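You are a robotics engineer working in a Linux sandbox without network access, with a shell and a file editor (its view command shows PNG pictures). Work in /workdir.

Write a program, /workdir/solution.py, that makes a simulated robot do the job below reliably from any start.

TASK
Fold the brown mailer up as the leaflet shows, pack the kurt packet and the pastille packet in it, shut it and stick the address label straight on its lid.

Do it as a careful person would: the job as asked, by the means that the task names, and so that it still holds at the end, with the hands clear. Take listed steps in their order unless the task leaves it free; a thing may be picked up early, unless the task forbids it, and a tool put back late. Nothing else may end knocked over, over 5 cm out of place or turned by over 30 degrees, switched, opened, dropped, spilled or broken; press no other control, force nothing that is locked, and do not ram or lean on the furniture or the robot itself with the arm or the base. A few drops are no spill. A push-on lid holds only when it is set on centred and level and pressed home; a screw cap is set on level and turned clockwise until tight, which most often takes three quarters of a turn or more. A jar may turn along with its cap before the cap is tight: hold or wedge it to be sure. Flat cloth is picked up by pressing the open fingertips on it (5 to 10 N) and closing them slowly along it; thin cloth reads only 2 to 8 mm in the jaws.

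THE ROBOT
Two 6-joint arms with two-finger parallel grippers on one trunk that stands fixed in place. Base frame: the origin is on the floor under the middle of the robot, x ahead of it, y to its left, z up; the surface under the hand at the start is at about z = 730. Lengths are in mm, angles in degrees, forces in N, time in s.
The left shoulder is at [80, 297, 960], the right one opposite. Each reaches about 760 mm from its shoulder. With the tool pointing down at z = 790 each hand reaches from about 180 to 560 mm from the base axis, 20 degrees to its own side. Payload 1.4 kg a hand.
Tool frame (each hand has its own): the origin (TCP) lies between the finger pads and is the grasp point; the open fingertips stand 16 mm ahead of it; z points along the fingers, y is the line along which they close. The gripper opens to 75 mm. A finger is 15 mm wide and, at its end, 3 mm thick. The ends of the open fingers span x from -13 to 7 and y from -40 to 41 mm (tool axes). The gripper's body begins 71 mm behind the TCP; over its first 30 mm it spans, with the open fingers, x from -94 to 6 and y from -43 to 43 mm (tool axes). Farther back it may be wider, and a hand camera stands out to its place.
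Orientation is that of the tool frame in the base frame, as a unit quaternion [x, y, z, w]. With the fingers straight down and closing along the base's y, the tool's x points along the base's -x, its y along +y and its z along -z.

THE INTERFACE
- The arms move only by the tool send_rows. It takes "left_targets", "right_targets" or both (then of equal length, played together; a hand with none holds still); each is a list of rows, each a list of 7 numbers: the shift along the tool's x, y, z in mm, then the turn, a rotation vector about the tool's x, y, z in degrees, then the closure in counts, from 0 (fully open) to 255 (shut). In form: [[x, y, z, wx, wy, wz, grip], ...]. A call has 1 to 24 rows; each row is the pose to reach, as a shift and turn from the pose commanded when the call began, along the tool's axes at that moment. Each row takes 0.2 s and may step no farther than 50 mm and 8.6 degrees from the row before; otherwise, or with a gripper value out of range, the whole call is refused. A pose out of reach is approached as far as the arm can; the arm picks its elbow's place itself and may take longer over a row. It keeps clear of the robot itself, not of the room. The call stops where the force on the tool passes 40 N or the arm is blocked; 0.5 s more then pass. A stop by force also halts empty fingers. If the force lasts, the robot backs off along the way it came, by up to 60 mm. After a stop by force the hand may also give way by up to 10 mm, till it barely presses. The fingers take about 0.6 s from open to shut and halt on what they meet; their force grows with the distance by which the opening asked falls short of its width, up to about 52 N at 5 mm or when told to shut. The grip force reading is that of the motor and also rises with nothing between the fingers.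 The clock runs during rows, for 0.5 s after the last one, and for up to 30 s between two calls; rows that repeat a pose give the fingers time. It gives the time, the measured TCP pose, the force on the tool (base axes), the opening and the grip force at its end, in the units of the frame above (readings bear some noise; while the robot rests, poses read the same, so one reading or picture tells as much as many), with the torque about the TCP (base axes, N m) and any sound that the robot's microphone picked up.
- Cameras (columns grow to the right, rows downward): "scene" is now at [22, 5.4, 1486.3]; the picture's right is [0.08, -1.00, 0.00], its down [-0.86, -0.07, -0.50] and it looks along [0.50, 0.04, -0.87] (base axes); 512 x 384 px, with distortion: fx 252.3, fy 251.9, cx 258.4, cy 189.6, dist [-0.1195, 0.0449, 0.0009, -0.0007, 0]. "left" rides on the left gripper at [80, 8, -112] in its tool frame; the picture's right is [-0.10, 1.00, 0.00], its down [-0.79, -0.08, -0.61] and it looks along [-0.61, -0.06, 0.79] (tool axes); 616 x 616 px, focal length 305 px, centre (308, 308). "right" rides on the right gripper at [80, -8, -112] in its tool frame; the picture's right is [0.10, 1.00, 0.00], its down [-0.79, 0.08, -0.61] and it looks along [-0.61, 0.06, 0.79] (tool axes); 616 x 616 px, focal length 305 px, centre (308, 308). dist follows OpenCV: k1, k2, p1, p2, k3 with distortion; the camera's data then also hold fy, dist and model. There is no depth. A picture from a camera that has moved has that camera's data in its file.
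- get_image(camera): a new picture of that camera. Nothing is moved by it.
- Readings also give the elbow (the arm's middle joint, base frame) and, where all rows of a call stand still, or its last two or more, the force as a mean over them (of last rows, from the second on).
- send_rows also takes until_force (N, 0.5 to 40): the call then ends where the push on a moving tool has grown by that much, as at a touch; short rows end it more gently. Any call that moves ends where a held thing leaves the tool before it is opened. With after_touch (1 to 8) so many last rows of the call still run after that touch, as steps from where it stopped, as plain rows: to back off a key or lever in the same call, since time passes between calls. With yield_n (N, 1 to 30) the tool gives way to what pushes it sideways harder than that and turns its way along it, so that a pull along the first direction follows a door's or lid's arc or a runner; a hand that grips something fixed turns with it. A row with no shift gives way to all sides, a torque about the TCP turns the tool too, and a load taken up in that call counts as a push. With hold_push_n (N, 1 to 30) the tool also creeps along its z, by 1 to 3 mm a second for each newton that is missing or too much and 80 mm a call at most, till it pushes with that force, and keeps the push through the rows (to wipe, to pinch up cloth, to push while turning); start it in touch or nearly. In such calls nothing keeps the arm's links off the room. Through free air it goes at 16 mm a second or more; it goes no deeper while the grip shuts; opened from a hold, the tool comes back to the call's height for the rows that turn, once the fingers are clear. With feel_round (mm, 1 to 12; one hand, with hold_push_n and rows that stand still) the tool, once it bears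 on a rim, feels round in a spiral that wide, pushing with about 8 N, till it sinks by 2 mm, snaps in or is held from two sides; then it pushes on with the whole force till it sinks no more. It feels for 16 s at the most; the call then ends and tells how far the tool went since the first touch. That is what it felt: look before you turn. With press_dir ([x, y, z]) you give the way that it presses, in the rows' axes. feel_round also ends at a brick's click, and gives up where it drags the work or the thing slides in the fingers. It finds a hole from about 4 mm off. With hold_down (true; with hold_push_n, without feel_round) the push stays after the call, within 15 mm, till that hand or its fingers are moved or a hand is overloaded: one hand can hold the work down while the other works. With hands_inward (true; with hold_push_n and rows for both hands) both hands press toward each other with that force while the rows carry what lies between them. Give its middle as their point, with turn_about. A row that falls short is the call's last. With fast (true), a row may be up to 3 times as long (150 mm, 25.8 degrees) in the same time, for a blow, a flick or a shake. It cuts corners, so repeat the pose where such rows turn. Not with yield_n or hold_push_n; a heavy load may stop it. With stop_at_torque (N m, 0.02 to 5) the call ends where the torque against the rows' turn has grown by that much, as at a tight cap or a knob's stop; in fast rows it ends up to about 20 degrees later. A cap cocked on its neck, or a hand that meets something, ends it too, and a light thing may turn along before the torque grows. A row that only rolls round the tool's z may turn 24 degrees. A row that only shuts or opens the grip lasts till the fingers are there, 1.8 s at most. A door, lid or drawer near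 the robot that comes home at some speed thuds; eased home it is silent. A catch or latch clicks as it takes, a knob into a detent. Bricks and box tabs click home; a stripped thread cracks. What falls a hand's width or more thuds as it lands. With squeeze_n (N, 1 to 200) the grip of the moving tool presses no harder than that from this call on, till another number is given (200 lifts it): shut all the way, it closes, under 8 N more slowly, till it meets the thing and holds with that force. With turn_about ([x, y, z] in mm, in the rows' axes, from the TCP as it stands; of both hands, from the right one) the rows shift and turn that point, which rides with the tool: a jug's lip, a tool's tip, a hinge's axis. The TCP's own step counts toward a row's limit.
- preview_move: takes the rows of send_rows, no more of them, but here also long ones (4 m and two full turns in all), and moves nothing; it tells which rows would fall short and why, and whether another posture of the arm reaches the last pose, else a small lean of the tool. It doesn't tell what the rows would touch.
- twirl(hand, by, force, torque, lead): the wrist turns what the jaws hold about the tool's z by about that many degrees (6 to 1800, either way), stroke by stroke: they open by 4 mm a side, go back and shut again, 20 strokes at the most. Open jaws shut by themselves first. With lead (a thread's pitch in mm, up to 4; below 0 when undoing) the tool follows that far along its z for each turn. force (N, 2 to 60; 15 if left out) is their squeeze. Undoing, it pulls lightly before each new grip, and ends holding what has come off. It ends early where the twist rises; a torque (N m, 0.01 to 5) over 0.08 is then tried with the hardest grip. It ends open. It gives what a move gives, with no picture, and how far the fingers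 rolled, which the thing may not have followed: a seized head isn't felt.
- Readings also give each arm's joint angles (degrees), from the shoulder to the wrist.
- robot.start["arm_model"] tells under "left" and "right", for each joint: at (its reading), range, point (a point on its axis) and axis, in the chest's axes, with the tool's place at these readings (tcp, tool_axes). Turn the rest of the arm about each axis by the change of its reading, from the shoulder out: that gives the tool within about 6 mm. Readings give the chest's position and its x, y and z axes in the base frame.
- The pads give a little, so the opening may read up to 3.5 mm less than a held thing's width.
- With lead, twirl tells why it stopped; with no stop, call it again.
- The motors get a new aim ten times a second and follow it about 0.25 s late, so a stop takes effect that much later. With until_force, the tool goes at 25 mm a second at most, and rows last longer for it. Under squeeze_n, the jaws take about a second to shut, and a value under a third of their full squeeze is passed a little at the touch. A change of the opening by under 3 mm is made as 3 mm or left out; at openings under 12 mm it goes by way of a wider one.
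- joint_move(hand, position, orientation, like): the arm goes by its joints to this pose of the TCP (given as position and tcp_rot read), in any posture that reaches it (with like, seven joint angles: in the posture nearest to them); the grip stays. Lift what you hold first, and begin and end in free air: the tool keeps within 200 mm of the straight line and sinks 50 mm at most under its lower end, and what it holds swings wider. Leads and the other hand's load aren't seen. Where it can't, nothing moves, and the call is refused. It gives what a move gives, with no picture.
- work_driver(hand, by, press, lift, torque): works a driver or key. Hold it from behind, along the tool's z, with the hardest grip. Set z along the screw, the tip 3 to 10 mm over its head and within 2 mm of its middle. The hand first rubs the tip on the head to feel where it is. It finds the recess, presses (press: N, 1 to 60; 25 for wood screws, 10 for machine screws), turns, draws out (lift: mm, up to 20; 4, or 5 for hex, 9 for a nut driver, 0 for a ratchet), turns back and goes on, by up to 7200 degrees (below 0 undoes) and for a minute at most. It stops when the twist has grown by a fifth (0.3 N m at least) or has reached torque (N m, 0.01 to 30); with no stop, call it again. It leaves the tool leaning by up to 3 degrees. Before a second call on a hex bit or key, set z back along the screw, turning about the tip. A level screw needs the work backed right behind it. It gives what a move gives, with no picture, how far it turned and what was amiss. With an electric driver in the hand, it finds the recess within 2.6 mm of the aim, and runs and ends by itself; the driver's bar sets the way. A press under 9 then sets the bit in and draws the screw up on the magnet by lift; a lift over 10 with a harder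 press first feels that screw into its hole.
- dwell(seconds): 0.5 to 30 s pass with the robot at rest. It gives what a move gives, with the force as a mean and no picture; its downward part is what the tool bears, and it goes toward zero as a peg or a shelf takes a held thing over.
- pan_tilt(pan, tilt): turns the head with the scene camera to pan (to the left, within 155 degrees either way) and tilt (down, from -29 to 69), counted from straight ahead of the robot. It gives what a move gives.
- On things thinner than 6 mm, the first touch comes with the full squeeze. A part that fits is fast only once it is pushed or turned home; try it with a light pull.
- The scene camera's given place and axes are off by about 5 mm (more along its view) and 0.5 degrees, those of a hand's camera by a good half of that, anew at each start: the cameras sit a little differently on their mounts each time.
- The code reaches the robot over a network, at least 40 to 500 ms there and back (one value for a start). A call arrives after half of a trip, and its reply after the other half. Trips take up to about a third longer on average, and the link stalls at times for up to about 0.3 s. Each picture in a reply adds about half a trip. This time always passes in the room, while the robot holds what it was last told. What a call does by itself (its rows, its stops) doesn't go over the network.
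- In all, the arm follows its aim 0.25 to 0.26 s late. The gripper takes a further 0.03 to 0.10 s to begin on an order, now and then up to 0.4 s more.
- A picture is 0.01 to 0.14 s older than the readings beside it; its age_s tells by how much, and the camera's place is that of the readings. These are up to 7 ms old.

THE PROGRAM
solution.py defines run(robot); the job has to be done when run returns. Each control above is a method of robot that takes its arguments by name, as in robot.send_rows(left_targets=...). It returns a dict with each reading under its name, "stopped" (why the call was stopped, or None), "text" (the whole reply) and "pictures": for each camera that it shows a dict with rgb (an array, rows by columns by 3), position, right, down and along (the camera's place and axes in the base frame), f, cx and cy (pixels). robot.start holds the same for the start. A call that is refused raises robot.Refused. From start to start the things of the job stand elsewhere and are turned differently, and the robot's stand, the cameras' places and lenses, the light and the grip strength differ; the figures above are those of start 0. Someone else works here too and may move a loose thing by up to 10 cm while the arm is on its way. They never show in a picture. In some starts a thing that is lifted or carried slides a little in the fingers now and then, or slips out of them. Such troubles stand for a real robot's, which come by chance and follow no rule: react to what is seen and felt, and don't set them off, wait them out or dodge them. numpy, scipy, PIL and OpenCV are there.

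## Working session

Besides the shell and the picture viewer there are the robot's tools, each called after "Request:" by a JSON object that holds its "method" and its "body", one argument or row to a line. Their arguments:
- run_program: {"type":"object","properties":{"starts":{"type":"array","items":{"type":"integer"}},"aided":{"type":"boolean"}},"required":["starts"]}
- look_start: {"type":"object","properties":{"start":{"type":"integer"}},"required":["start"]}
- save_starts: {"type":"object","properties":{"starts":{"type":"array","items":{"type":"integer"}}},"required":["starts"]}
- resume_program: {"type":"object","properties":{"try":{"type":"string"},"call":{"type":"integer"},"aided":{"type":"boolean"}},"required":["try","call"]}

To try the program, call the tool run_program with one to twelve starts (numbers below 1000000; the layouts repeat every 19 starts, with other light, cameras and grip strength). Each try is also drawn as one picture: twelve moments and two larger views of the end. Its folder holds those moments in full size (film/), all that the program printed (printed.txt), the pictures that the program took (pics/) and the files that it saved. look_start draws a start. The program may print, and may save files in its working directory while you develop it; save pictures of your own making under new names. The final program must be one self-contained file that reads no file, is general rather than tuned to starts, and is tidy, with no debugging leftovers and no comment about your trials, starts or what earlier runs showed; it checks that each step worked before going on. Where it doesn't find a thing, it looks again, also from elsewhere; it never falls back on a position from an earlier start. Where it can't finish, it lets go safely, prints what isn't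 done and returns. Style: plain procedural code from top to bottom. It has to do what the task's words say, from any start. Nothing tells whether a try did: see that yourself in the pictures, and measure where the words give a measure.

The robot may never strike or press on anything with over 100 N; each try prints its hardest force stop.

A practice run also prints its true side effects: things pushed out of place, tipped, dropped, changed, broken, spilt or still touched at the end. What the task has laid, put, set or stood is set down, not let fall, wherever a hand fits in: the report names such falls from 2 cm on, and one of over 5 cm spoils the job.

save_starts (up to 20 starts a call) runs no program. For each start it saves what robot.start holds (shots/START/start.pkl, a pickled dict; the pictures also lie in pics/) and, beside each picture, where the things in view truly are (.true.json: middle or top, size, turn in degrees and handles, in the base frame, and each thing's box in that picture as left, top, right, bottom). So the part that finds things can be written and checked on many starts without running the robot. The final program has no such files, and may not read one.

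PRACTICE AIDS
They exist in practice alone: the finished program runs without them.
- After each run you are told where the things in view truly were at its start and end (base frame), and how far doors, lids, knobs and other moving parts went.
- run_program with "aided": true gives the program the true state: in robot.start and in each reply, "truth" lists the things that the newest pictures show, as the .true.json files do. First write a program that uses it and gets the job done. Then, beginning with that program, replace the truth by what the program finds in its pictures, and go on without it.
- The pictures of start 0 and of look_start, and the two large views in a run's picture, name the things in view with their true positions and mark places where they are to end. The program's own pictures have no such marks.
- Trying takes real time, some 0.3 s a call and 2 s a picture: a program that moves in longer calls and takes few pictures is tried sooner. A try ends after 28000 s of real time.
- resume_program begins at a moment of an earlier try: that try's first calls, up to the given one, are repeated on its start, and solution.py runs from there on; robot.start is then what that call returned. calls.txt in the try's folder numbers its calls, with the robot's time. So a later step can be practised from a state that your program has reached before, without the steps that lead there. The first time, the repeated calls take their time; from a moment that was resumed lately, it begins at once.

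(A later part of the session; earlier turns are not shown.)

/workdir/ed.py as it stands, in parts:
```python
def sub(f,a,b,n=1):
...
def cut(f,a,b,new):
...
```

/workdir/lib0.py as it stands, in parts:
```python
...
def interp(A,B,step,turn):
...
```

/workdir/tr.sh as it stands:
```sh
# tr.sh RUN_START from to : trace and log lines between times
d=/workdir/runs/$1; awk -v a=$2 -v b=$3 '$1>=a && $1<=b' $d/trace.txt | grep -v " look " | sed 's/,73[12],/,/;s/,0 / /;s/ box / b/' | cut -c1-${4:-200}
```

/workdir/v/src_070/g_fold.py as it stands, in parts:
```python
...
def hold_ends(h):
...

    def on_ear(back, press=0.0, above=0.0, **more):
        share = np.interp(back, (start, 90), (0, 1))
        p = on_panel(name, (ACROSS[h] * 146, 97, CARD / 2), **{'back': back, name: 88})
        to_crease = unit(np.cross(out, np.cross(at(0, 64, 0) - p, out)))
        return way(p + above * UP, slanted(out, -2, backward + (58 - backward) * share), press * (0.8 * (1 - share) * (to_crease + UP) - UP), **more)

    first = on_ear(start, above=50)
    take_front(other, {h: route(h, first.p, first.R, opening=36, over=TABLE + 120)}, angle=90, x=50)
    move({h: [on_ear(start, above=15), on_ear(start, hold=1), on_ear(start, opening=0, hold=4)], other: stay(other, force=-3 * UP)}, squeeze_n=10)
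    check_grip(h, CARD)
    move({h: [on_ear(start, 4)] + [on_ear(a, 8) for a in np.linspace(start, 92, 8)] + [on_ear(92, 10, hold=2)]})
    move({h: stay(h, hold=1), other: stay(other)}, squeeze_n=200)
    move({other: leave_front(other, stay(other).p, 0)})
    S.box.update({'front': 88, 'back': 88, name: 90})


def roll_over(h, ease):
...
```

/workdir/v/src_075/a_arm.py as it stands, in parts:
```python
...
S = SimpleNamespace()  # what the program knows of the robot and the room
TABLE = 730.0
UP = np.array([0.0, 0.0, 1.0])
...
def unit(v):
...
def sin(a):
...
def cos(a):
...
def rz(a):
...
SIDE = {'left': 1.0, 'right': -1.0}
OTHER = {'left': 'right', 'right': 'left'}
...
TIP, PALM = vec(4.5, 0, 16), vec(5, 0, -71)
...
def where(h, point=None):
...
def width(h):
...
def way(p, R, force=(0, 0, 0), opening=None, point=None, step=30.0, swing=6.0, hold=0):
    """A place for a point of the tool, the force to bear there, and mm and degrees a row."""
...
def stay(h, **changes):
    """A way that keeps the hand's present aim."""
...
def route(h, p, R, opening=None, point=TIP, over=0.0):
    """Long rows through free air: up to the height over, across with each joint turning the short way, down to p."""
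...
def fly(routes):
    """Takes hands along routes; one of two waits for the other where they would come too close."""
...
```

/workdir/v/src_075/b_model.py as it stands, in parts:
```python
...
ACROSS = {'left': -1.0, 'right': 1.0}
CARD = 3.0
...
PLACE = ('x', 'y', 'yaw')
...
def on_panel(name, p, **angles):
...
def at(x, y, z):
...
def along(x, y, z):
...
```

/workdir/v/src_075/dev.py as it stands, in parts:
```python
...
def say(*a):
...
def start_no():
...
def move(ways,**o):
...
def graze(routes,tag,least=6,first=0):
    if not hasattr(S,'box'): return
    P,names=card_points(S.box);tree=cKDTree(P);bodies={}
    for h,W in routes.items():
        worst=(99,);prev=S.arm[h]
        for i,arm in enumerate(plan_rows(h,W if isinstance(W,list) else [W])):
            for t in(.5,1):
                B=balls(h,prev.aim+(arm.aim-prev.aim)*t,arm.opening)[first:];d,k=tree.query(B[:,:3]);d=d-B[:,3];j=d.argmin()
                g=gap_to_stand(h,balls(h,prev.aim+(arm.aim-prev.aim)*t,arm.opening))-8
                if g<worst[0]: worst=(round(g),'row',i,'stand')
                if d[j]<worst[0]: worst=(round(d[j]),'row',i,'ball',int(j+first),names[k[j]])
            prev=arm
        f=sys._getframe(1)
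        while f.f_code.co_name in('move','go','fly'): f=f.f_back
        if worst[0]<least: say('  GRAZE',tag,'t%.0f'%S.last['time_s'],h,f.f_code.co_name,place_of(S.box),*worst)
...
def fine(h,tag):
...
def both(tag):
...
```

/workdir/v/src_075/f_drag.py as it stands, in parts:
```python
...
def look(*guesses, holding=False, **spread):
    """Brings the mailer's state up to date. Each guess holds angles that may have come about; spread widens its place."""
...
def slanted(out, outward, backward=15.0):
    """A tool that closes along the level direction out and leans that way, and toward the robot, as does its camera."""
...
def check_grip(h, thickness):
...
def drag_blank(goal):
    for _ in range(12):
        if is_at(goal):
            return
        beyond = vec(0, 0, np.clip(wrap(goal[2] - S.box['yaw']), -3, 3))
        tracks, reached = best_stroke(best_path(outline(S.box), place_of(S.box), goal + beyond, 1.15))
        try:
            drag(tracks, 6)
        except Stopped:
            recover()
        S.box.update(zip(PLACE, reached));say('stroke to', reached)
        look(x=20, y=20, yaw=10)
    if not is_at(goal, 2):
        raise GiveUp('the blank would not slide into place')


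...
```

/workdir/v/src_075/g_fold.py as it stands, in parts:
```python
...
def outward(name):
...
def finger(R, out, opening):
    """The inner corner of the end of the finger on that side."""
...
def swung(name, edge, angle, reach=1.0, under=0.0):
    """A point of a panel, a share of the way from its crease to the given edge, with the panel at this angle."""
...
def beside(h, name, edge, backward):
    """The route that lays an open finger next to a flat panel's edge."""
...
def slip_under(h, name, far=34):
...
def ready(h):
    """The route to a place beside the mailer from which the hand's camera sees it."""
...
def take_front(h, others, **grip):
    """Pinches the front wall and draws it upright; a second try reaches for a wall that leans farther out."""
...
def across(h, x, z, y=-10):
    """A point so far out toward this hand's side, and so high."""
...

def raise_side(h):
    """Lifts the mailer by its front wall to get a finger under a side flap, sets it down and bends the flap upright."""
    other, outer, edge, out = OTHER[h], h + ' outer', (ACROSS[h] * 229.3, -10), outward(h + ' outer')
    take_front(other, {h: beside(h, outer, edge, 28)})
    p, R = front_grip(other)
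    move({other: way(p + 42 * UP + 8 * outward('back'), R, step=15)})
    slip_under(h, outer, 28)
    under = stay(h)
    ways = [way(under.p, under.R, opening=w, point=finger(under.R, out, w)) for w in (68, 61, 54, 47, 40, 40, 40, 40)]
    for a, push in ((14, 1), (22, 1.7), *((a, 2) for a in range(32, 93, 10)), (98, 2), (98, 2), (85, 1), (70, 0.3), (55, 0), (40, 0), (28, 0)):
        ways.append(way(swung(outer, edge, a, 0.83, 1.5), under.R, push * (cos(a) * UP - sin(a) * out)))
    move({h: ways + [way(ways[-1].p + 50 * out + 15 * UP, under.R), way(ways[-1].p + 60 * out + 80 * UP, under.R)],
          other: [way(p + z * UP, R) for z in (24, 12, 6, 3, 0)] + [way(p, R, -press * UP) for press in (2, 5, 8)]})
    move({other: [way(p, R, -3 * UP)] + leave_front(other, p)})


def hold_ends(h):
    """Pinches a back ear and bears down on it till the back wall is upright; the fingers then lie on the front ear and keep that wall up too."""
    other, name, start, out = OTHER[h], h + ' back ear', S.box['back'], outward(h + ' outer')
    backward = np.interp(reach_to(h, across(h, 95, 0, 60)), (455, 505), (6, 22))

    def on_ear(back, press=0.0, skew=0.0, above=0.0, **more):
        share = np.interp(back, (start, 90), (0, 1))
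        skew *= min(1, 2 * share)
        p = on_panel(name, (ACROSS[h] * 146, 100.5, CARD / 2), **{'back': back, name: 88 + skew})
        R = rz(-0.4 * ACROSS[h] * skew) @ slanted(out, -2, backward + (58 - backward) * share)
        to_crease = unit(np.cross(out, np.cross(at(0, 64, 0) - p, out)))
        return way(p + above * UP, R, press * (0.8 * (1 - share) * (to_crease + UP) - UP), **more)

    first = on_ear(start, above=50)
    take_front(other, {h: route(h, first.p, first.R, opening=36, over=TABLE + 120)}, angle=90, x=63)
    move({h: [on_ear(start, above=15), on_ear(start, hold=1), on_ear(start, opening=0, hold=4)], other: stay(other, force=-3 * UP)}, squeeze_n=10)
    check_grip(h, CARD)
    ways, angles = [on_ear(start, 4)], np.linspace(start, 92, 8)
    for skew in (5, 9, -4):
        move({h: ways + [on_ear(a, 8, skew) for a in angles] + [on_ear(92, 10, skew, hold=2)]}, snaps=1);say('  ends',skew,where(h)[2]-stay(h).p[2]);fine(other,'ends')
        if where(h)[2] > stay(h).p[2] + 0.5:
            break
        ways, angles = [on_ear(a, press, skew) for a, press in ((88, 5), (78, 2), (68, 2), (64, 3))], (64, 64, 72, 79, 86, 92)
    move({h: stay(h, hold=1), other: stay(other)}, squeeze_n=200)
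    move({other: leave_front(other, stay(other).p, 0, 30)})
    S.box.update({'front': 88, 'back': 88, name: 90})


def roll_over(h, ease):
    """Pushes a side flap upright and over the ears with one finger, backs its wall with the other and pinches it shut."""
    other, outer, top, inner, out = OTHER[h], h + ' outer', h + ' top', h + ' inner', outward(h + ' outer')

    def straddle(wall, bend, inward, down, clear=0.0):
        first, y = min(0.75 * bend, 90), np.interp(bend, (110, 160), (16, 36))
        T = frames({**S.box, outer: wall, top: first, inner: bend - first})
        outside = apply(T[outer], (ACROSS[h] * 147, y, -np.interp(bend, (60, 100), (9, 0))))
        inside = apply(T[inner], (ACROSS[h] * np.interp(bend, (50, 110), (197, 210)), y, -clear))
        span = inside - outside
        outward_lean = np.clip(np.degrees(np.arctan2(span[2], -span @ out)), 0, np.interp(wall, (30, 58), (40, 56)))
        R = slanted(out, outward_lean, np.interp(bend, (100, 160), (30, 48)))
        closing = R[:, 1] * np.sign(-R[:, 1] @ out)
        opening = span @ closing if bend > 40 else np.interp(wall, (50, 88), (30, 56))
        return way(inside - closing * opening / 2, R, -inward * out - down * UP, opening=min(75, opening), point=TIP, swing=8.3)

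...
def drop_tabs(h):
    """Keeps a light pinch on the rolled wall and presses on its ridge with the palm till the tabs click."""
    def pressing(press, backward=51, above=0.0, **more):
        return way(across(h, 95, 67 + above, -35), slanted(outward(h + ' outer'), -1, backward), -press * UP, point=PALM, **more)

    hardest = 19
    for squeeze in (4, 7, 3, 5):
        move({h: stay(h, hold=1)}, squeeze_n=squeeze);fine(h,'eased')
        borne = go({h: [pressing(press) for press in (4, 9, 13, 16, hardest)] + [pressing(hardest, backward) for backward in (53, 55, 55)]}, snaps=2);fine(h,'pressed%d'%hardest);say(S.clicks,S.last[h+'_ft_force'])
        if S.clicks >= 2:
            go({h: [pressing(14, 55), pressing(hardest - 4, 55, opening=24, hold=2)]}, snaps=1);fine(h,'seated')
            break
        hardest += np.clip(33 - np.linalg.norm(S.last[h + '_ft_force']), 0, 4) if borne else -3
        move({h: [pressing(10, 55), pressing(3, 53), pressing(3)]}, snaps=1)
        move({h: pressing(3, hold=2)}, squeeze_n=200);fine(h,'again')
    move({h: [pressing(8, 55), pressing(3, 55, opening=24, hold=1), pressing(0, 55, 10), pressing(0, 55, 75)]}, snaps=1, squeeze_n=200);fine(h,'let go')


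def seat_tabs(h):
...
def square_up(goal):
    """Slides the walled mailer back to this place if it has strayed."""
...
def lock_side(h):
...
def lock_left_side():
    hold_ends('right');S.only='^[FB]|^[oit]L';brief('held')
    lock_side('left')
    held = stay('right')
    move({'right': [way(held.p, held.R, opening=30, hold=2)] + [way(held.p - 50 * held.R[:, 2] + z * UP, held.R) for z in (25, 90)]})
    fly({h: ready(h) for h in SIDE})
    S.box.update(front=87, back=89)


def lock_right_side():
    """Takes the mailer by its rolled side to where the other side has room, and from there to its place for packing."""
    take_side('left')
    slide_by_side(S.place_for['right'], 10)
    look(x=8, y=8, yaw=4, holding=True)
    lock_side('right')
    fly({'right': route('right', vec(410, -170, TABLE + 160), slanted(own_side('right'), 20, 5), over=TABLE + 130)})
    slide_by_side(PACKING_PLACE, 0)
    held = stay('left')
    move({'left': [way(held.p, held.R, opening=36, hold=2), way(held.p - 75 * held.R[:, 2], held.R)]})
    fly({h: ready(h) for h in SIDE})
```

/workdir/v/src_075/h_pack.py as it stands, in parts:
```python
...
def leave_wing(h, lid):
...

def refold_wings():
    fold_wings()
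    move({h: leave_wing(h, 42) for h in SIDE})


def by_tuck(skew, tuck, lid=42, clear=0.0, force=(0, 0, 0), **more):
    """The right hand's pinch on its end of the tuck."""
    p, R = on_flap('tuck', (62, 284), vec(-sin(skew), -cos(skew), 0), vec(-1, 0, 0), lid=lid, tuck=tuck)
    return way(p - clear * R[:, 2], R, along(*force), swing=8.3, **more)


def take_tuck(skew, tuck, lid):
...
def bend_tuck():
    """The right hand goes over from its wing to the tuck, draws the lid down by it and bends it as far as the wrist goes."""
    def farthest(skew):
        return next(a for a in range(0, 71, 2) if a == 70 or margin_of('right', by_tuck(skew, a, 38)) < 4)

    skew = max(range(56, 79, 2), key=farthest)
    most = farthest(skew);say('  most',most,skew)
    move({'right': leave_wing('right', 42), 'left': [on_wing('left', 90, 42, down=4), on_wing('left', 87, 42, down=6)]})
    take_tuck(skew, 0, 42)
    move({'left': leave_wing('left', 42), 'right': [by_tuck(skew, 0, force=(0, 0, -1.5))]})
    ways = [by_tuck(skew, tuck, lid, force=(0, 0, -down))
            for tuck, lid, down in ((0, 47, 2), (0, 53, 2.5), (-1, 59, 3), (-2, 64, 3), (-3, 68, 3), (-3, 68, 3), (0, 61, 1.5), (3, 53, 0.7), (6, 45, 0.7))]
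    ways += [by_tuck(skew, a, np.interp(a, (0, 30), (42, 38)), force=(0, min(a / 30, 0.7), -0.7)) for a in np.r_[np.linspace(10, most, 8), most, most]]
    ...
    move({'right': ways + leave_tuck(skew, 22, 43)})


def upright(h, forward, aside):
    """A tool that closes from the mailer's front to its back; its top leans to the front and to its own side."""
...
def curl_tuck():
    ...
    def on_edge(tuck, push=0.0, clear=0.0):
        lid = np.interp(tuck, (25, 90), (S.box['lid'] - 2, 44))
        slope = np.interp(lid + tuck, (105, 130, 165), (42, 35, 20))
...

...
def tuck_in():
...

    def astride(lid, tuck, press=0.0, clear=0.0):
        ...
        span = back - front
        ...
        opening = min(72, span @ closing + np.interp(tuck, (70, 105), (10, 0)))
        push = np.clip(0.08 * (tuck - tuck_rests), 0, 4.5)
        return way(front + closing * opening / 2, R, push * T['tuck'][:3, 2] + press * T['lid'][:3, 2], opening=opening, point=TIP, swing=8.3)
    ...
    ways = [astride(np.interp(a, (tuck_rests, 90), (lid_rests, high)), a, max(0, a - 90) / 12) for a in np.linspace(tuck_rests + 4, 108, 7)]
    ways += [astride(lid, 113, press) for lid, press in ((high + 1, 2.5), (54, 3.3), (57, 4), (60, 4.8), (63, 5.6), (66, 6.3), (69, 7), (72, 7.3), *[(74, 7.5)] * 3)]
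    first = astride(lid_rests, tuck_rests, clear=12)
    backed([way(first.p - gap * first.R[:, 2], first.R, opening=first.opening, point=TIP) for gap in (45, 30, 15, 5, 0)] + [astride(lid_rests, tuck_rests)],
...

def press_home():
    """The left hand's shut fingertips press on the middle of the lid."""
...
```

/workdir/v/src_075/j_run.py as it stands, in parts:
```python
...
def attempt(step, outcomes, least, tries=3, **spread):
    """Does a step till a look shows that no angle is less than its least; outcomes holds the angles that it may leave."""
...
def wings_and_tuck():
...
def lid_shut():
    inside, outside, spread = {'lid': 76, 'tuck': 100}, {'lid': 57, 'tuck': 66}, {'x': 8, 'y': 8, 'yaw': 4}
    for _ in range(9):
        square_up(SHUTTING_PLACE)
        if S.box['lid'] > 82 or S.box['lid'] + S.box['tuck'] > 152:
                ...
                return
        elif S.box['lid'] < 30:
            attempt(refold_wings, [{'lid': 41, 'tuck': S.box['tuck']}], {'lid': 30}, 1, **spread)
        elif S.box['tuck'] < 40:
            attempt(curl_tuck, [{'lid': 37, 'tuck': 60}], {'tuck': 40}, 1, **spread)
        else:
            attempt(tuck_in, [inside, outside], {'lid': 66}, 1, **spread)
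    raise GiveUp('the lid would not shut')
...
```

View /workdir/runs/075_start295/film/07_520s.png

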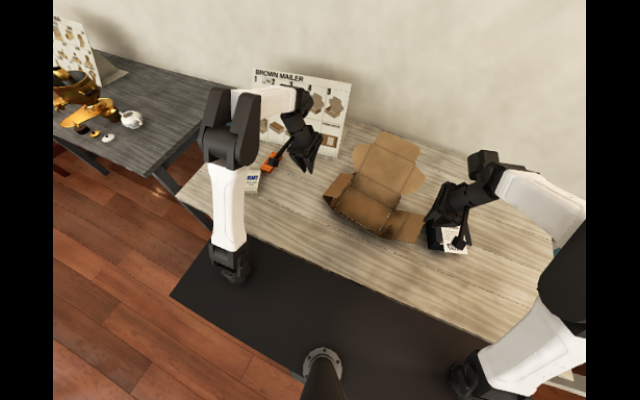

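```bash
cd /workdir && grep -h "^  ends" runs/07[45]_start*/log.txt | awk '{printf "%s:%.1f ",$2,$3}'; echo; for s in 279 281 285 287; do echo == $s; grep -v "beyond reach" runs/075_start$s/log.txt | sed -n '/CHECKPOINT wings/,$p' | grep -E "lid[0-9]|LOOK" | head -11 | sed -E 's/wL[0-9.]+ wR[0-9.]+ box //; s/ dq.*//; s/ +/ /g' | cut -c1-170; done
```

```text
5:4.7 5:4.5 5:3.3 5:4.8 5:6.9 5:4.1 5:5.8 5:7.0 5:6.2 5:5.5 5:6.8 5:2.8 5:3.4 5:2.6 5:2.8 5:5.0 5:4.4 5:3.9 5:3.5 5:-1.8 9:-1.2 -4:-1.8 5:2.6 5:3.0 5:2.2 5:2.8 5:2.3 5:5.0 5:0.2 9:-0.1 -4:0.0 
== 279
 {wL88, wR87, tL93, tR93, tuck16, feL90, oL90, iL86, oR90, iR86, lid42, F90}
 LOOK 22 t566 share 0.94 x 446(443) y 53(55) yaw -88(-88) lid 44(42)
 done t577.5 B91.1 lid47.7 tuck49.2 [453. 54. -85.] 731.0 0 r[ -3 -77 151] off[-3 3 5] rot[2 1 0] f[ 7 -10 0] w0.0/0.0 g39
 left t580.0 B91.1 lid47.6 tuck49.2 [452. 54. -84.] 731.0 0 r[ -2 -107 184] off[ 2 -2 -2] rot[-1 0 0] f[-5 6 0] w0.0/0.0 g39
 LOOK 23 t581 share 0.90 x 455(452) y 54(54) yaw -84(-84) lid 50(48) tuck 47(49)
 t590.1 B91.1 lid52.5 tuck93.8 [454. 54. -85.] 731.0 0 r[ 3 -30 116] off[ 0 -3 -2] rot[-1 0 0] f[ 0 -4 5] w54.7/55.1 g1
 t592.0 B91.2 lid77.7 tuck80.9 [454. 54. -84.] 731.0 0 r[ 5 -44 77] off[ 2 -14 -18] rot[-4 -1 1] f[-6 5 -1] w46.2/46.2 g2
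 t595.3 B91.2 lid82.8 tuck77.1 [454. 54. -84.] 731.0 0 r[ 6 -49 63] off[ 4 -15 -12] rot[-4 -2 1] f[ 0 -4 11] w46.4/46.2 g2
 t597.2 B91.2 lid78.0 tuck54.8 [455. 54. -84.] 731.0 0 r[ 1 -19 84] off[-1 -3 -5] rot[0 0 0] f[-2 3 0] w61.9/62.0 g0
 done t597.2 B91.2 lid78.0 tuck54.8 [455. 54. -84.] 731.0 0 r[ 1 -19 84] off[-1 -3 -5] rot[0 0 0] f[-2 3 0] w61.9/62.0 g0
 left t599.5 B91.1 lid64.7 tuck52.4 [458. 55. -86.] 731.0 0 r[ 4 -1 146] off[ 1 0 -6] rot[-1 0 0] f[-1 -1 -4] w61.5/62.0 g0
== 281
 {wR88, wL88, tL92, tR94, tuck15, feL90, oL90, iL88, oR90, iR86, lid47}
 LOOK 23 t522 share 0.95 x 445(444) y 54(59) yaw -87(-86) lid 49(47)
 done t531.2 B91.1 lid48.8 tuck47.0 [455. 59. -83.] 731.0 0 r[ -1 -84 145] off[-3 3 4] rot[1 1 0] f[ 6 -10 -1] w0.0/0.0 g36
 left t533.4 B91.1 lid48.4 tuck46.8 [454. 59. -83.] 731.0 0 r[ 0 -117 177] off[ 0 -2 -1] rot[0 0 0] f[-5 9 1] w0.0/0.0 g37
 LOOK 24 t534 share 0.91 x 455(454) y 55(59) yaw -83(-83) lid 51(48) tuck 45(47)
 t542.5 B91.1 lid52.4 tuck93.1 [457. 60. -83.] 731.0 0 r[ 6 -33 118] off[ 0 -2 0] rot[-1 0 0] f[-1 -4 5] w55.4/55.4 g0
 t545.5 B91.1 lid62.6 tuck103.1 [457. 60. -83.] 731.0 0 r[ 5 -38 97] off[-1 -5 3] rot[-1 0 0] f[-3 2 6] w46.1/46.2 g2
 t547.3 B91.2 lid77.4 tuck100.2 [457. 59. -83.] 731.0 0 r[ 5 -43 74] off[ 0 -6 -2] rot[-1 -1 1] f[-1 -3 12] w45.4/46.2 g0
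 t549.0 B91.2 lid78.4 tuck99.3 [456. 59. -83.] 731.0 0 r[ 4 -17 83] off[-1 0 -6] rot[0 0 0] f[-3 3 -1] w62.6/62.0 g1
 done t549.0 B91.2 lid78.4 tuck99.3 [456. 59. -83.] 731.0 0 r[ 4 -17 83] off[-1 0 -6] rot[0 0 0] f[-3 3 -1] w62.6/62.0 g1
 left t551.2 B91.2 lid78.4 tuck99.3 [456. 59. -83.] 731.0 0 r[ 5 -1 145] off[-1 -1 -7] rot[-1 0 0] f[ 1 -3 -2] w62.6/62.0 g0
== 285
 {wR88, wL88, tL92, tR93, tuck16, feL90, oL90, iL87, oR90, iR86, lid47}
 LOOK 22 t539 share 0.94 x 448(450) y 52(53) yaw -88(-88) lid 49(47)
 done t549.9 B90.8 lid44.6 tuck51.1 [458. 50. -84.] 731.0 0 r[ -8 -83 144] off[-2 4 3] rot[1 1 0] f[ 6 -10 -1] w0.0/0.0 g40
 left t552.2 B90.8 lid44.6 tuck49.3 [457. 51. -84.] 731.0 0 r[ -5 -114 177] off[1 0 0] rot[0 0 0] f[-5 8 1] w0.0/0.0 g40
 LOOK 23 t553 share 0.92 x 456(457) y 51(51) yaw -84(-84) lid 46(45) tuck 47(49)
 t562.5 B90.9 lid50.6 tuck93.0 [460. 51. -84.] 731.0 0 r[ 1 -34 119] off[-1 -1 1] rot[0 0 0] f[-1 -2 7] w55.4/55.1 g1
 t564.9 B91.2 lid79.6 tuck75.0 [460. 50. -83.] 731.0 0 r[ 5 -50 76] off[ 5 -16 -19] rot[-4 -1 1] f[-6 5 -1] w44.8/46.2 g1
 t566.8 B91.2 lid83.8 tuck74.1 [460. 50. -83.] 731.0 0 r[ 6 -54 63] off[ 5 -16 -12] rot[-4 -2 1] f[ 0 -4 13] w45.4/46.2 g2
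 t568.6 B91.2 lid78.8 tuck53.0 [461. 50. -83.] 731.0 0 r[ 0 -24 84] off[-1 -3 -6] rot[0 0 0] f[-2 3 -1] w61.8/62.0 g1
 done t568.6 B91.2 lid78.8 tuck53.0 [461. 50. -83.] 731.0 0 r[ 0 -24 84] off[-1 -3 -6] rot[0 0 0] f[-2 3 -1] w61.8/62.0 g1
 left t571.0 B91.2 lid64.6 tuck52.2 [461. 51. -84.] 731.0 0 r[ 0 -5 153] off[-2 -2 1] rot[0 0 0] f[ 0 -2 -3] w61.6/62.0 g0
== 287
 {wL88, wR88, tL93, tuck11, feL90, tR92, oL90, iL86, oR90, iR87, lid44}
 LOOK 25 t578 share 0.96 x 447(449) y 54(54) yaw -87(-87) lid 47(44)
 done t587.5 B90.9 lid49.5 tuck45.8 [458. 53. -84.] 731.0 0 r[ -6 -81 150] off[-3 6 7] rot[2 1 0] f[ 5 -9 0] w0.0/0.0 g40
 left t589.7 B91.0 lid49.4 tuck45.6 [457. 54. -84.] 731.0 0 r[ -1 -114 183] off[ 2 -1 1] rot[0 0 0] f[-3 5 -1] w0.0/0.0 g40
 LOOK 26 t591 share 0.88 x 456(457) y 54(54) yaw -84(-84) lid 51(49) tuck 43(46)
 t599.2 B91.1 lid51.4 tuck94.4 [457. 53. -84.] 731.0 0 r[ 2 -32 119] off[ 1 -2 0] rot[-1 0 0] f[-1 -3 7] w55.4/55.6 g0
 t601.0 B91.1 lid62.7 tuck100.4 [457. 53. -84.] 731.0 0 r[ 2 -39 97] off[ 1 -7 3] rot[-1 0 1] f[-4 2 8] w46.6/46.2 g3
 t604.0 B91.1 lid77.8 tuck100.9 [457. 53. -84.] 731.0 0 r[ 2 -42 73] off[ 1 -6 -3] rot[-1 -1 0] f[ 0 -4 12] w46.6/46.2 g0
 t605.8 B91.0 lid79.2 tuck98.8 [455. 53. -83.] 731.0 0 r[ -2 -14 83] off[-2 1 -7] rot[0 0 0] f[-2 4 -1] w61.9/62.0 g1
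 done t605.8 B91.0 lid79.2 tuck98.8 [455. 53. -83.] 731.0 0 r[ -2 -14 83] off[-2 1 -7] rot[0 0 0] f[-2 4 -1] w61.9/62.0 g1
 left t608.0 B91.0 lid79.2 tuck98.8 [455. 53. -83.] 731.0 0 r[ 1 2 143] off[ 0 -1 -9] rot[-2 0 1] f[ 1 -3 -4] w61.6/62.0 g0
```

```bash
cd /workdir && for s in 279 285; do echo == $s; grep -v "beyond reach" runs/075_start$s/log.txt | sed -n '/CHECKPOINT wings/,$p' | grep -E "lid[0-9]|LOOK" | sed -n '12,36p' | grep -v "^ *done" | sed -E 's/wL[0-9.]+ wR[0-9.]+ box //; s/ dq.*//; s/ +/ /g; s/rot\[[^]]*\]//; s/ 731.0 0//' | cut -c1-150; done
```

```text
== 279
 LOOK 24 t601 share 0.88 x 461(458) y 54(55) yaw -85(-86) lid 66(65) tuck 52(52)
 t608.9 B91.1 lid65.3 tuck58.5 [458. 55. -86.] r[ 3 -32 118] off[-1 -6 0]  f[ 6 -11 3] w54.9/54.6 g1
 t610.8 B91.2 lid84.6 tuck62.4 [460. 54. -84.] r[ 13 -49 66] off[ 12 -19 -28]  f[-6 5 -1] w46.1/46.2 g0
 t612.7 B91.2 lid85.1 tuck67.5 [460. 54. -84.] r[ 13 -52 61] off[ 11 -18 -15]  f[ 0 -5 13] w45.7/46.2 g0
 t614.6 B91.2 lid78.5 tuck52.3 [462. 55. -85.] r[ 2 -21 84] off[-1 -3 -5]  f[-4 4 0] w62.4/62.0 g1
 left t617.0 B91.2 lid77.4 tuck52.3 [461. 55. -85.] r[ 0 2 150] off[-3 1 -2]  f[ 3 -6 -3] w62.2/62.0 g0
 LOOK 25 t618 share 0.92 x 463(461) y 54(55) yaw -85(-85) lid 79(77) tuck 52(52)
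 LOOK 26 t631 share 0.96 x 445(444) y 55(56) yaw -87(-88) lid 79(76)
 t639.3 B91.2 lid75.9 tuck52.2 [443. 56. -88.] r[ 5 -17 119] off[2 9 1]  f[ 7 -7 1] w55.1/54.6 g0
 t641.2 B91.2 lid86.4 tuck49.1 [434. 54. -87.] r[ 11 -19 86] off[10 0 -8]  f[-6 6 2] w46.1/46.2 g0
 t643.1 B90.8 lid87.5 tuck35.5 [435. 54. -87.] r[ 12 -22 87] off[11 2 12]  f[ 2 -5 16] w45.7/46.2 g0
 t645.0 B91.2 lid86.1 tuck41.0 [424. 56. -88.] r[ 5 2 87] off[ 2 -3 -3]  f[-2 4 2] w62.4/62.0 g0
 left t647.3 B91.1 lid70.9 tuck41.2 [426. 56. -88.] r[ 3 21 148] off[ 0 0 -4]  f[ 1 -1 -4] w62.6/62.0 g0
 LOOK 27 t648 share 0.90 x 427(426) y 55(56) yaw -88(-88) lid 73(71) tuck 41(41)
 t656.5 B91.2 lid70.7 tuck41.2 [421. 56. -87.] r[ 5 -13 118] off[ 3 10 -1]  f[ 7 -7 0] w56.3/55.9 g0
 t658.4 B91.2 lid86.9 tuck41.1 [415. 53. -86.] r[ 9 -18 86] off[10 0 -9]  f[-6 5 1] w46.1/46.2 g0
 t660.3 B91.1 lid87.2 tuck37.3 [415. 53. -86.] r[ 10 -21 87] off[10 1 12]  f[ 2 -5 16] w45.7/46.2 g0
 t662.2 B91.2 lid86.9 tuck40.4 [401. 55. -87.] r[ 3 10 87] off[ 0 0 -2]  f[-5 6 0] w62.2/62.0 g0
 left t664.5 B91.2 lid71.4 tuck40.5 [401. 55. -87.] r[ 1 27 154] off[-2 -1 2]  f[-1 -1 -4] w62.4/62.0 g0
 LOOK 28 t666 share 0.93 x 403(401) y 54(55) yaw -86(-87) lid 74(71) tuck 39(40)
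 LOOK 29 t678 share 0.93 x 446(444) y 53(54) yaw -90(-90) lid 73(71)
== 285
 LOOK 24 t572 share 0.89 x 460(461) y 50(51) yaw -84(-84) lid 66(65) tuck 51(52)
 t580.3 B91.0 lid64.3 tuck65.0 [464. 51. -84.] r[ 4 -38 116] off[ 1 -5 -2]  f[ 6 -11 2] w54.8/54.7 g1
 t582.1 B91.2 lid82.2 tuck65.6 [464. 50. -83.] r[ 9 -53 71] off[ 8 -18 -23]  f[-6 5 -1] w46.2/46.2 g1
 t584.0 B91.2 lid85.1 tuck67.3 [464. 50. -83.] r[ 9 -57 61] off[ 8 -18 -15]  f[ 0 -6 12] w46.2/46.2 g0
 t586.0 B91.2 lid78.7 tuck52.1 [465. 51. -83.] r[ 2 -25 85] off[-1 -4 -5]  f[-1 3 -1] w62.4/62.0 g1
 left t588.3 B91.2 lid77.6 tuck52.1 [465. 51. -83.] r[ 4 -4 151] off[ 1 0 -1]  f[ 0 -1 -4] w62.4/62.0 g0
 LOOK 25 t589 share 0.88 x 461(465) y 51(51) yaw -83(-83) lid 80(78) tuck 51(52)
 LOOK 26 t602 share 0.78 x 448(449) y 53(53) yaw -89(-89)
 t609.9 B90.8 lid33.8 tuck100.6 [458. 57. -90.] r[ 2 -22 139] off[-5 17 21]  f[ 7 -6 6] w57.2/54.7 g19
 t611.8 B90.7 lid38.3 tuck108.0 [457. 58. -91.] 732.0 0 r[ 0 -24 131] off[-8 16 37]  f[-2 -1 10] w54.8/46.2 g51
 t613.7 B88.8 lid56.0 tuck107.1 [458. 59. -92.] 735.0 3 r[ 0 -32 109] off[-11 12 34]  f[ 1 -6 15] w55.1/46.2 g52
 t615.6 B89.7 lid46.1 tuck94.8 [464. 61. -93.] r[ -4 -4 127] off[-16 28 38]  f[-5 4 7] w64.5/62.0 g22
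 left t617.9 B90.3 lid29.4 tuck87.3 [433. 56. -90.] r[ 1 14 158] off[-4 -2 6]  f[ 2 -4 -4] w62.1/62.0 g3
 LOOK 27 t619 share 0.69 x 432(433) y 54(56) yaw -90(-90) lid 39(30) tuck 80(87)
 LOOK 28 t628 share 0.82 x 431(432) y 54(56) yaw -90(-89) lid 25(24) tuck 64(56)
 LOOK 29 t647 share 0.92 x 441(443) y 52(54) yaw -90(-90) lid 27(24) tuck 59(60)
 LOOK 30 t664 share 0.72 x 442(443) y 50(51) yaw -88(-89) lid 20(19) tuck 60(60)
 LOOK 31 t681 share 0.69 x 443(444) y 49(50) yaw -89(-89) lid 18(18) tuck 57(55)
 LOOK 32 t699 share 0.71 x 448(448) y 47(48) yaw -87(-87) lid 20(18) tuck 55(54)
```

```bash
cd /workdir && sh tr.sh 075_start285 617 668 190 | head -20; grep -v "beyond reach" runs/075_start285/log.txt | sed -n '/LOOK 27/,$p' | cut -c1-200 | head -14
```

```text
617.9 backed R 2,15,158 o-4,-2,6 f2,-4,-4 w62 L -130,102,96 o1,3,-1 f1,-9 w0 b433,56,-90,0 lid29 tuck87 wL83 wR82
622.7 backed STOP R 5,-12,214 o0,0 f0,0,0 w59 L -128,88,92 o0,0,0 f1,2,-1 w0 b432,56,-89,0 iL88 lid24 tuck56 wL79 wR78
625.0 recover L -191,93,135 o0,3,5 f4,-16,-2 w20 R 28,-13,216 o-2,-1,2 f-9,7,4 w67 b432,56,-89 
632.7 fold_wings L -118,-53,135 o0,-1,2 f1,7,-2 w50 R 120,-57,134 o0,-1,1 f-4,6,-2 w50 b432,56,-89 lid25 tuck60 wR79
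635.6 fold_wings L -102,-15,122 o-5,1,-1 f-4,-5,2 w2 R 106,-10,124 o2,2,1 f6,-6,1 w1 b444,57,-91 iL87 lid24 wL72 wR70
640.3 fold_wings L -92,18,151 o-8,9,5 f-10,-5 w3 R 92,21,151 o7,5,5 f15,-7,1 w3 b446,55,-92,0 lid-3 tuck59 wL83 wR83
643.0 fold_wings L -88,-27,104 o-4,4,5 f-3,4,5 w3 R 88,-28,104 o4,2,4 f3,0,10 w3 b444,54,-90 iL85 lid35 tL94 tR93 tuck60 wL87 wR86
645.7 refold_wings L -154,-67,155 o0,3,7 f4,3,-2 w24 R 151,-67,158 o-4,3,10 f-5,1,-1 w24 b443,54,-90 iL86 lid24 tR92 wL79 wR79
649.9 fold_wings L -116,-57,131 o1,1 f-4,-4,1 w50 R 120,-58,130 o-1,-1,-1 f4,-6,1 w50 b443,54,-90,0 
652.8 fold_wings L -102,-6,118 o-3,1,-3 f-5,-6,2 w2 R 104,-7,119 o2,3,-2 f5,-4,2 w2 b446,54,-89 lid20 wL70 wR72
657.5 fold_wings L -93,29,146 o-8,2 f-12,-7,1 w4 R 94,29,147 o10,6,1 f13,-6,-1 w4 b443,51,-89,0 lid-9 tuck58 wL80 wR81
660.2 fold_wings L -90,-14,104 o-6,3,5 f-7,3,9 w4 R 89,-17,103 o5,4,4 f6,0,9 w4 b442,52,-89 iL84 iR85 lid33 tL95 tR95 tuck59 wL84 wR85
663.0 refold_wings L -153,-57,153 o3,2,5 f4,4,-3 w24 R 147,-61,154 o-5,2,6 f-6,3,-5 w23 b443,51,-89 lid19 tuck60 wL52 wR52
667.2 fold_wings L -115,-50,137 o3,0,-1 f-5,-5 w50 R 120,-49,138 o-1,-1,-1 f3,-6,1 w49 b443,51,-89,0 
  LOOK 27 t619 share 0.69 x 432(433) y 54(56) yaw -90(-90) lid 39(30) tuck 80(87)
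  FAILED {'lid': 39}
  TEXT 622.7 ['stopped in row 3 (right hand): the held thing left the tool; the commanded pose is now the measured one']
  FAILED an arm met something on its way
  LOOK 28 t628 share 0.82 x 431(432) y 54(56) yaw -90(-89) lid 25(24) tuck 64(56)
  FAILED {'lid': 25}
  LOOK 29 t647 share 0.92 x 441(443) y 52(54) yaw -90(-90) lid 27(24) tuck 59(60)
  FAILED {'lid': 27}
  LOOK 30 t664 share 0.72 x 442(443) y 50(51) yaw -88(-89) lid 20(19) tuck 60(60)
  FAILED {'lid': 20}
  LOOK 31 t681 share 0.69 x 443(444) y 49(50) yaw -89(-89) lid 18(18) tuck 57(55)
  FAILED {'lid': 18}
  LOOK 32 t699 share 0.71 x 448(448) y 47(48) yaw -87(-87) lid 20(18) tuck 55(54)
  FAILED {'lid': 20}
```

```bash
cd /workdir && cat > /tmp/p76.py <<'E'
from ed import *
H,G,J='src/h_pack.py','src/g_fold.py','src/j_run.py'
# tuck
sub(H,"(S.box['lid'] - 2, 44))","(S.box['lid'] - 2, 43))")
sub(H,"push = np.clip(0.08 * (tuck - tuck_rests), 0, 4.5)","push = np.clip(0.09 * (tuck - tuck_rests), 0, 6.1)")
cut(H,"    ways += [astride(lid, 113, press)","    first = astride(","""    ways += [astride(lid, tuck, press) for lid, tuck, press in ((high, 114, 2), *[(high, 118, 2.3)] * 2, (54, 118, 2.6), (57, 118, 2.9), (60, 118, 3.2),
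                                                                (63, 117, 3.8), (66, 116, 4.8), (69, 114, 6), (72, 112, 7), *[(74, 111, 7.5)] * 3)]
""")
cut(H,"def refold_wings","def by_tuck","")
sub(H,"    take_tuck(skew, 0, 42)\n    move({'left': leave_wing('left', 42), 'right': [by_tuck(skew, 0, force=(0, 0, -1.5))]})",
 "    take_tuck(skew, np.clip(S.box['tuck'], 0, most), 42)\n    move({'left': leave_wing('left', 42), 'right': [by_tuck(skew, 0, force=(0, 0, -1.5))]})")
sub(H,"def press_home():",'''def lift_lid():
    """The fingertips get under both ends of a tuck that has stayed outside and raise the lid for another try."""
    def under(h, lid, x, below, lift=0.0):
        p = on_panel('tuck', (ACROSS[h] * x, 282, CARD), lid=lid)
        return way(p - below * UP, slanted(outward(h + ' outer'), 58, 25), lift * UP, point=TIP, step=20)

    start = S.box['lid']
    first = {h: under(h, start, 135, 22) for h in SIDE}
    fly({h: route(h, w.p, w.R, opening=0, over=TABLE + 120) for h, w in first.items()})
    move({h: [under(h, start, 100, 35), under(h, start, 62, 35), under(h, start, 62, 22)]
          + [under(h, lid, 62, 20, 0.7) for lid in np.r_[np.linspace(start - 3, 43, 8), 43]]
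          + [under(h, 43, 66, 30), under(h, 43, 90, 40), under(h, 43, 140, 30)] for h in SIDE}, snaps=1);both('lifted')
    fly({h: ready(h) for h in SIDE})


def press_home():''')
sub(J,"{'lid': 57, 'tuck': 66}","{'lid': 64, 'tuck': 52}")
sub(J,"""        elif S.box['lid'] < 30:
            attempt(refold_wings, [{'lid': 41, 'tuck': S.box['tuck']}], {'lid': 30}, 1, **spread)
""","""        elif S.box['lid'] < 30:
            wings_and_tuck()
        elif S.box['lid'] > 57:
            attempt(lift_lid, [{'lid': 45, 'tuck': 46}], {}, 1, **spread)
""")
sub(J,"[{'lid': 37, 'tuck': 60}], {'tuck': 40}, 1, **spread)","[{'lid': 46, 'tuck': 49}], {}, 1, **spread)")
sub(J,"[inside, outside], {'lid': 66}, 1, **spread)","[inside, outside], {}, 1, **spread)")
sub(J,"    for _ in range(9):\n        square_up(SHUTTING","    for _ in range(12):\n        square_up(SHUTTING")
# left lock
cut(G,"    def on_ear(back","    move({h: stay(h, hold=1), other: stay(other)}, squeeze_n=200)",'''    def on_ear(back, press=0.0, above=0.0, **more):
        share = np.interp(back, (start, 90), (0, 1))
        skew = min(5, 10 * share)
        p = on_panel(name, (ACROSS[h] * 146, 100.5, CARD / 2), **{'back': back, name: 88 + skew})
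        R = rz(-0.4 * ACROSS[h] * skew) @ slanted(out, -2, backward + (58 - backward) * share)
        to_crease = unit(np.cross(out, np.cross(at(0, 64, 0) - p, out)))
        return way(p + above * UP, R, press * (0.8 * (1 - share) * (to_crease + UP) - UP), **more)

    first = on_ear(start, above=50)
    take_front(other, {h: route(h, first.p, first.R, opening=36, over=TABLE + 120)}, angle=90, x=63)
    pushed_back = (where(other) - stay(other).p) @ outward('back')
    S.box.update(zip(PLACE[:2], at(0, np.clip(pushed_back - 4, -2, 9), 0)))
    move({h: [on_ear(start, above=15), on_ear(start, hold=1), on_ear(start, opening=0, hold=4)], other: stay(other, force=-3 * UP)}, squeeze_n=10)
    check_grip(h, CARD)
    move({h: [on_ear(start, 4)] + [on_ear(a, 8) for a in np.linspace(start, 92, 8)] + [on_ear(92, 10, hold=2)]}, snaps=1);say('  ends',pushed_back.round(),where(h)[2]-stay(h).p[2]);fine(other,'ends')
''')
sub(G,"np.interp(bend, (110, 160), (16, 36))","np.interp(bend, (110, 160), (16, 43))")
sub(G,"across(h, 95, 67 + above, -35)","across(h, 95, 67 + above, -31)")
sub(G,"""        move({h: [pressing(10, 55), pressing(3, 53), pressing(3)]}, snaps=1)
        move({h: pressing(3, hold=2)}, squeeze_n=200);fine(h,'again')
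""","""        move({h: [pressing(10, 55), pressing(3, 53), pressing(3)]}, snaps=1)
        move({h: [pressing(2, opening=15, hold=3), pressing(2, opening=0, hold=3)]}, snaps=1, squeeze_n=200);fine(h,'again')
        if h == 'left' and width('right') < 10:
            free_ends('right')
""")
sub(G,"def roll_over(h, ease):",'''def free_ends(h):
    held = stay(h)
    move({h: [way(held.p, held.R), way(held.p, held.R, opening=30, hold=2)]})


def roll_over(h, ease):''')
sub(G,"""    held = stay('right')
    move({'right': [way(held.p, held.R, opening=30, hold=2)] + [way(held.p - 50 * held.R[:, 2] + z * UP, held.R) for z in (25, 90)]})
""","""    free_ends('right')
    held = stay('right')
    move({'right': [way(held.p - 50 * held.R[:, 2] + z * UP, held.R) for z in (25, 90)]})
""")
# a flap that has been pressed down again
sub(G,"""    slip_under(h, outer, 28)
    under = stay(h)
    ways = [way(under.p, under.R, opening=w, point=finger(under.R, out, w)) for w in (68, 61, 54, 47, 40, 40, 40, 40)]
    for a, push in ((14, 1), (22, 1.7), *((a, 2) for a in range(32, 93, 10)), (98, 2), (98, 2), (85, 1), (70, 0.3), (55, 0), (40, 0), (28, 0)):
        ways.append(way(swung(outer, edge, a, 0.83, 1.5), under.R, push * (cos(a) * UP - sin(a) * out)))
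    move({h: ways + [way(ways[-1].p + 50 * out + 15 * UP, under.R), way(ways[-1].p + 60 * out + 80 * UP, under.R)],
          other: [way(p + z * UP, R) for z in (24, 12, 6, 3, 0)] + [way(p, R, -press * UP) for press in (2, 5, 8)]})
""","""    slip_under(h, outer, 28)
    move({h: side_ways(h), other: [way(p + z * UP, R) for z in (24, 12, 6, 3, 0)] + [way(p, R, -press * UP) for press in (2, 5, 8)]})
""")
sub(G,'''def raise_side(h):
    """Lifts the mailer by its front wall to get a finger under a side flap, sets it down and bends the flap upright."""
    other, outer, edge, out = OTHER[h], h + ' outer', (ACROSS[h] * 229.3, -10), outward(h + ' outer')
    take_front(other, {h: beside(h, outer, edge, 28)})
''','''def side_edge(h):
    return ACROSS[h] * 229.3, -10


def side_ways(h):
    """Ways for a finger that lies under a side flap: they bend the flap upright, ease it back and leave it."""
    under, out = stay(h), outward(h + ' outer')
    ways = [way(under.p, under.R, opening=w, point=finger(under.R, out, w)) for w in (68, 61, 54, 47, 40, 40, 40, 40)]
    for a, push in ((14, 1), (22, 1.7), *((a, 2) for a in range(32, 93, 10)), (98, 2), (98, 2), (85, 1), (70, 0.3), (55, 0), (40, 0), (28, 0)):
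        ways.append(way(swung(h + ' outer', side_edge(h), a, 0.83, 1.5), under.R, push * (cos(a) * UP - sin(a) * out)))
    return ways + [way(ways[-1].p + 50 * out + 15 * UP, under.R), way(ways[-1].p + 60 * out + 80 * UP, under.R)]


def raise_side(h):
    """Lifts the mailer by its front wall to get a finger under a side flap, sets it down and bends the flap upright."""
    other, outer = OTHER[h], h + ' outer'
    take_front(other, {h: beside(h, outer, side_edge(h), 28)})
''')
sub(G,"""    look(x=8, y=8, yaw=4, holding=True)
    lock_side('right')
""","""    look({}, {'right outer': 15}, x=8, y=8, yaw=4, holding=True)
    if S.box['right outer'] < 26:
        fly({'right': beside('right', 'right outer', side_edge('right'), 28)})
        slip_under('right', 'right outer', 28)
        move({'right': side_ways('right')})
    lock_side('right')
""")
E
python3 /tmp/p76.py && cat ed.py && sed -n '/^def fit_mailer/,/^def /p' src/c_see.py
```

```text
def sub(f,a,b,n=1):
    s=open(f).read();assert s.count(a)>=1,('missing',f,a[:60]);assert n!=1 or s.count(a)==1,('many',f,a[:60]);open(f,'w').write(s.replace(a,b))
def cut(f,a,b,new):
    s=open(f).read();i=s.index(a);j=s.index(b,i+1) if b else len(s);open(f,'w').write(s[:i]+new+s[j:])
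def fit_mailer(views, guesses, spread):
    """The best fit to the pictures from any of these states; spread tells how far each free value may be off."""
    for view in views:
        sort_pixels(view, camera_pose(view), guesses[0])
    fits = [fit_from(views, guess, spread) for guess in guesses];S.fits=fits
    return max(fits, key=lambda fit: fit[2] * (1 + fit[1] / 4))[:2]
```

```bash
cd /workdir && cp exp.py exp_plain.py && cat >> exp.py <<'E'

_backed=backed
def backed(a,ways,l):
    if len(ways)>20 and start_no() in (308,312,316,7) and not getattr(S,'weak',0):
        S.weak=1;say('  WEAK tuck')
        for w in ways: w.force=w.force-0.8*along(0,1,0)*max(0,w.force@along(0,1,0))
    _backed(a,ways,l)
_go9=go
def go(ways,**o):
    if sys._getframe(1).f_code.co_name=='drop_tabs' and start_no() in (310,313,7) and not getattr(S,'weak2',0):
        S.weak2=1;say('  WEAK drop')
        for w in ways['left']: w.force=w.force*0.1
    return _go9(ways,**o)
_look=look
def look(*g,**k):
    _look(*g,**k)
    if len(g)==2 and g[1]=={'right outer':15} and start_no() in (313,315,7): S.box['right outer']=20;say('  WEAK flap')
E
sed -i "s/while f.f_code.co_name in('move','go','fly')/while f.f_code.co_name in('move','go','fly')/" src/dev.py; sh mk.sh; cat mocks.sh; ls /tmp/mock* -d | head -30; grep -n "def look\|def fit\|def seen" /tmp/mock*.py | head
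```

```text
cd /workdir; for s in $*; do echo $s; done | xargs -P2 -I{} sh -c 'N=400 python3 v/mock.py {} > /tmp/mock_{}.txt 2>&1'
for s in $*; do echo "== $s $(grep -a places /tmp/mock_start$s/log.txt | sed 's/array//g')"; awk '/GAVE|arms|stand$|Error|File|feeder/ || (/friction/ && $6>36 && $4=="move")' /tmp/mock_$s.txt | head -10; done
/tmp/mock_0.txt
/tmp/mock_1.txt
/tmp/mock_10.txt
/tmp/mock_11.txt
/tmp/mock_12.txt
/tmp/mock_13.txt
/tmp/mock_14.txt
/tmp/mock_15.txt
/tmp/mock_16.txt
/tmp/mock_17.txt
/tmp/mock_18.txt
/tmp/mock_2.txt
/tmp/mock_3.txt
/tmp/mock_4.txt
/tmp/mock_5.txt
/tmp/mock_6.txt
/tmp/mock_7.txt
/tmp/mock_8.txt
/tmp/mock_9.txt
/tmp/mock_start0
/tmp/mock_start1
/tmp/mock_start10
/tmp/mock_start11
/tmp/mock_start12
/tmp/mock_start13
/tmp/mock_start14
/tmp/mock_start15
/tmp/mock_start16
/tmp/mock_start17
/tmp/mock_start18grep: /tmp/mock*.py: No such file or directory
```

```bash
cd /workdir && cat v/mock.py
```

```text
# smoke test: runs solution.py against an ideal robot that shows stale pictures; catches crashes only
import sys,pickle,numpy as np,os,copy
start=sys.argv[1];t0=float(sys.argv[2]) if len(sys.argv)>2 else 0
os.makedirs(f'/tmp/mock_start{start}',exist_ok=True);os.chdir(f'/tmp/mock_start{start}');os.system('rm -f log.txt')
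G={};exec(compile(open('/workdir/solution.py').read(),'solution.py','exec'),G);S=G['S']
class R:
    class Refused(Exception): pass
    def __init__(s):
        s.start=pickle.load(open(f'/workdir/shots/{int(start)%19}/start.pkl','rb'));s.start['time_s']=t0;s.start.setdefault('truth',[]);s.t=t0;s.n=0;s.pics=0;s.T=None
    def reply(s):
        r=dict(s.start);r.update(text='click click',stopped=None,time_s=round(s.t,1));s.n+=1
        for h,T in s.T.items():
            r[h+'_joint angles']=np.insert(G['plain_joints'](h,T),2,0).tolist();r[h+'_gripper_width']=s.w[h]
        return r
    def init(s):
        if s.T is None: s.T={h:S.arm[h].sent for h in G['SIDE']};s.w={h:S.arm[h].opening for h in G['SIDE']}
    def send_rows(s,left_targets=None,right_targets=None,**o):
        s.init()
        for h,rows in(('left',left_targets),('right',right_targets)):
            if rows:
                assert len(rows)<=24;r=np.array(rows[-1],float);s.T[h]=s.T[h]@G['pose'](r[:3],G['turn'](r[3:6]));s.w[h]=max(51 if o.get('squeeze_n')==25 or (s.w[h]==51 and r[6]==255) else 7,75*(1-r[6]/255));n=len(rows)
        s.t+=.2*n+.7;return s.reply()
    def get_image(s,camera):
        s.init();s.t+=.15;s.pics+=1;p=overview_picture() if OV and camera=='scene' else dict(s.start['pictures'][camera])
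        if camera!='scene':
            C=s.T[camera]@S.mount[camera];p.update(position=C[:3,3],right=C[:3,0],down=C[:3,1],along=C[:3,2])
        return {'pictures':{camera:p}}
    def joint_move(s,**k): s.t+=1.2;return s.reply()
    def dwell(s,seconds): s.init();s.t+=seconds;return s.reply()
    def pan_tilt(s,**k): s.t+=1;return s.reply()
def fit(views,guesses,spread):
    b=dict(guesses[0])
    if spread.get('x')==20: b.update({n:b[n]+.9*G['wrap'](g-b[n]) for n,g in zip(G['PLACE'],S.first_place)} if np.abs(G['wrap'](G['place_of'](b)-S.first_place)).max()<40 else {})
    return b,1.0
G['fit_mailer']=fit
LAY=pickle.load(open('/workdir/v/layouts.pkl','rb'))[int(start)%19]
import glob,json
from PIL import Image
OV=[f for f in sorted(glob.glob('/workdir/runs/06[3-9]_start*/pics/002_scene.png')) if int(f.split('start')[1].split('/')[0])%19==int(start)%19]
def overview_picture():
    j=json.load(open(OV[-1][:-4]+'.json'));j=j.get('camera',j);return {**{k:np.array(v) if isinstance(v,list) else v for k,v in j.items()},'rgb':np.array(Image.open(OV[-1]).convert('RGB'))}
def cal(poses):
    if not getattr(S,'box',None): S.box=G['flat_blank'](*LAY['brown mailer']['centre'][:2],LAY['brown mailer']['yaw'])
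    S.overview=G['overview']()
    for k,pair in enumerate(zip(*map(poses,G['SIDE']))): G['fly']({h:G['route'](h,p,R,opening=75,over=730+(0 if k else 150))+[G['way'](p,R,hold=1)] for h,(p,R) in zip(G['SIDE'],pair)})
    G['overview']()
G['calibrate_on_blank']=cal
import itertools;cnt=itertools.count()
G['redness_inside']=lambda:np.full(900,(0,-1,1)[min(next(cnt),2)])
G['label_shows']=lambda:True
G['true_box']=lambda:dict(S.box)
_ft=G['find_thing']
def ft(view,name,floor=730,near=None):
    if name in getattr(S,'things',{}) and S.things[name]: return S.things[name]
    t=pickle.load(open('/workdir/v/layouts.pkl','rb'))[int(start)%19][name.replace('label','address label')]
    return G['SimpleNamespace'](top=np.r_[t['centre'][:2],730+G['LOOKS'][name].height],yaw=t['yaw'],score=1)
G['find_thing']=ft
G['truth']=lambda _t=G['truth']:{**{n:{'centre':[0,0,0],'yaw':0} for n in G['PACKETS']},**_t()}  # clicks
G['checkpoint']=lambda name:G['say']('GRAZE ---- done',name,S.last['time_s'])
r=R();G['run'](r);print('mock ok: %.0f s, %d calls, %d pictures'%(r.t-t0,r.n,r.pics));os.system('grep -aE "beyond|GAVE|GRAZE" log.txt | head -%s'%os.environ.get('N',8))
```

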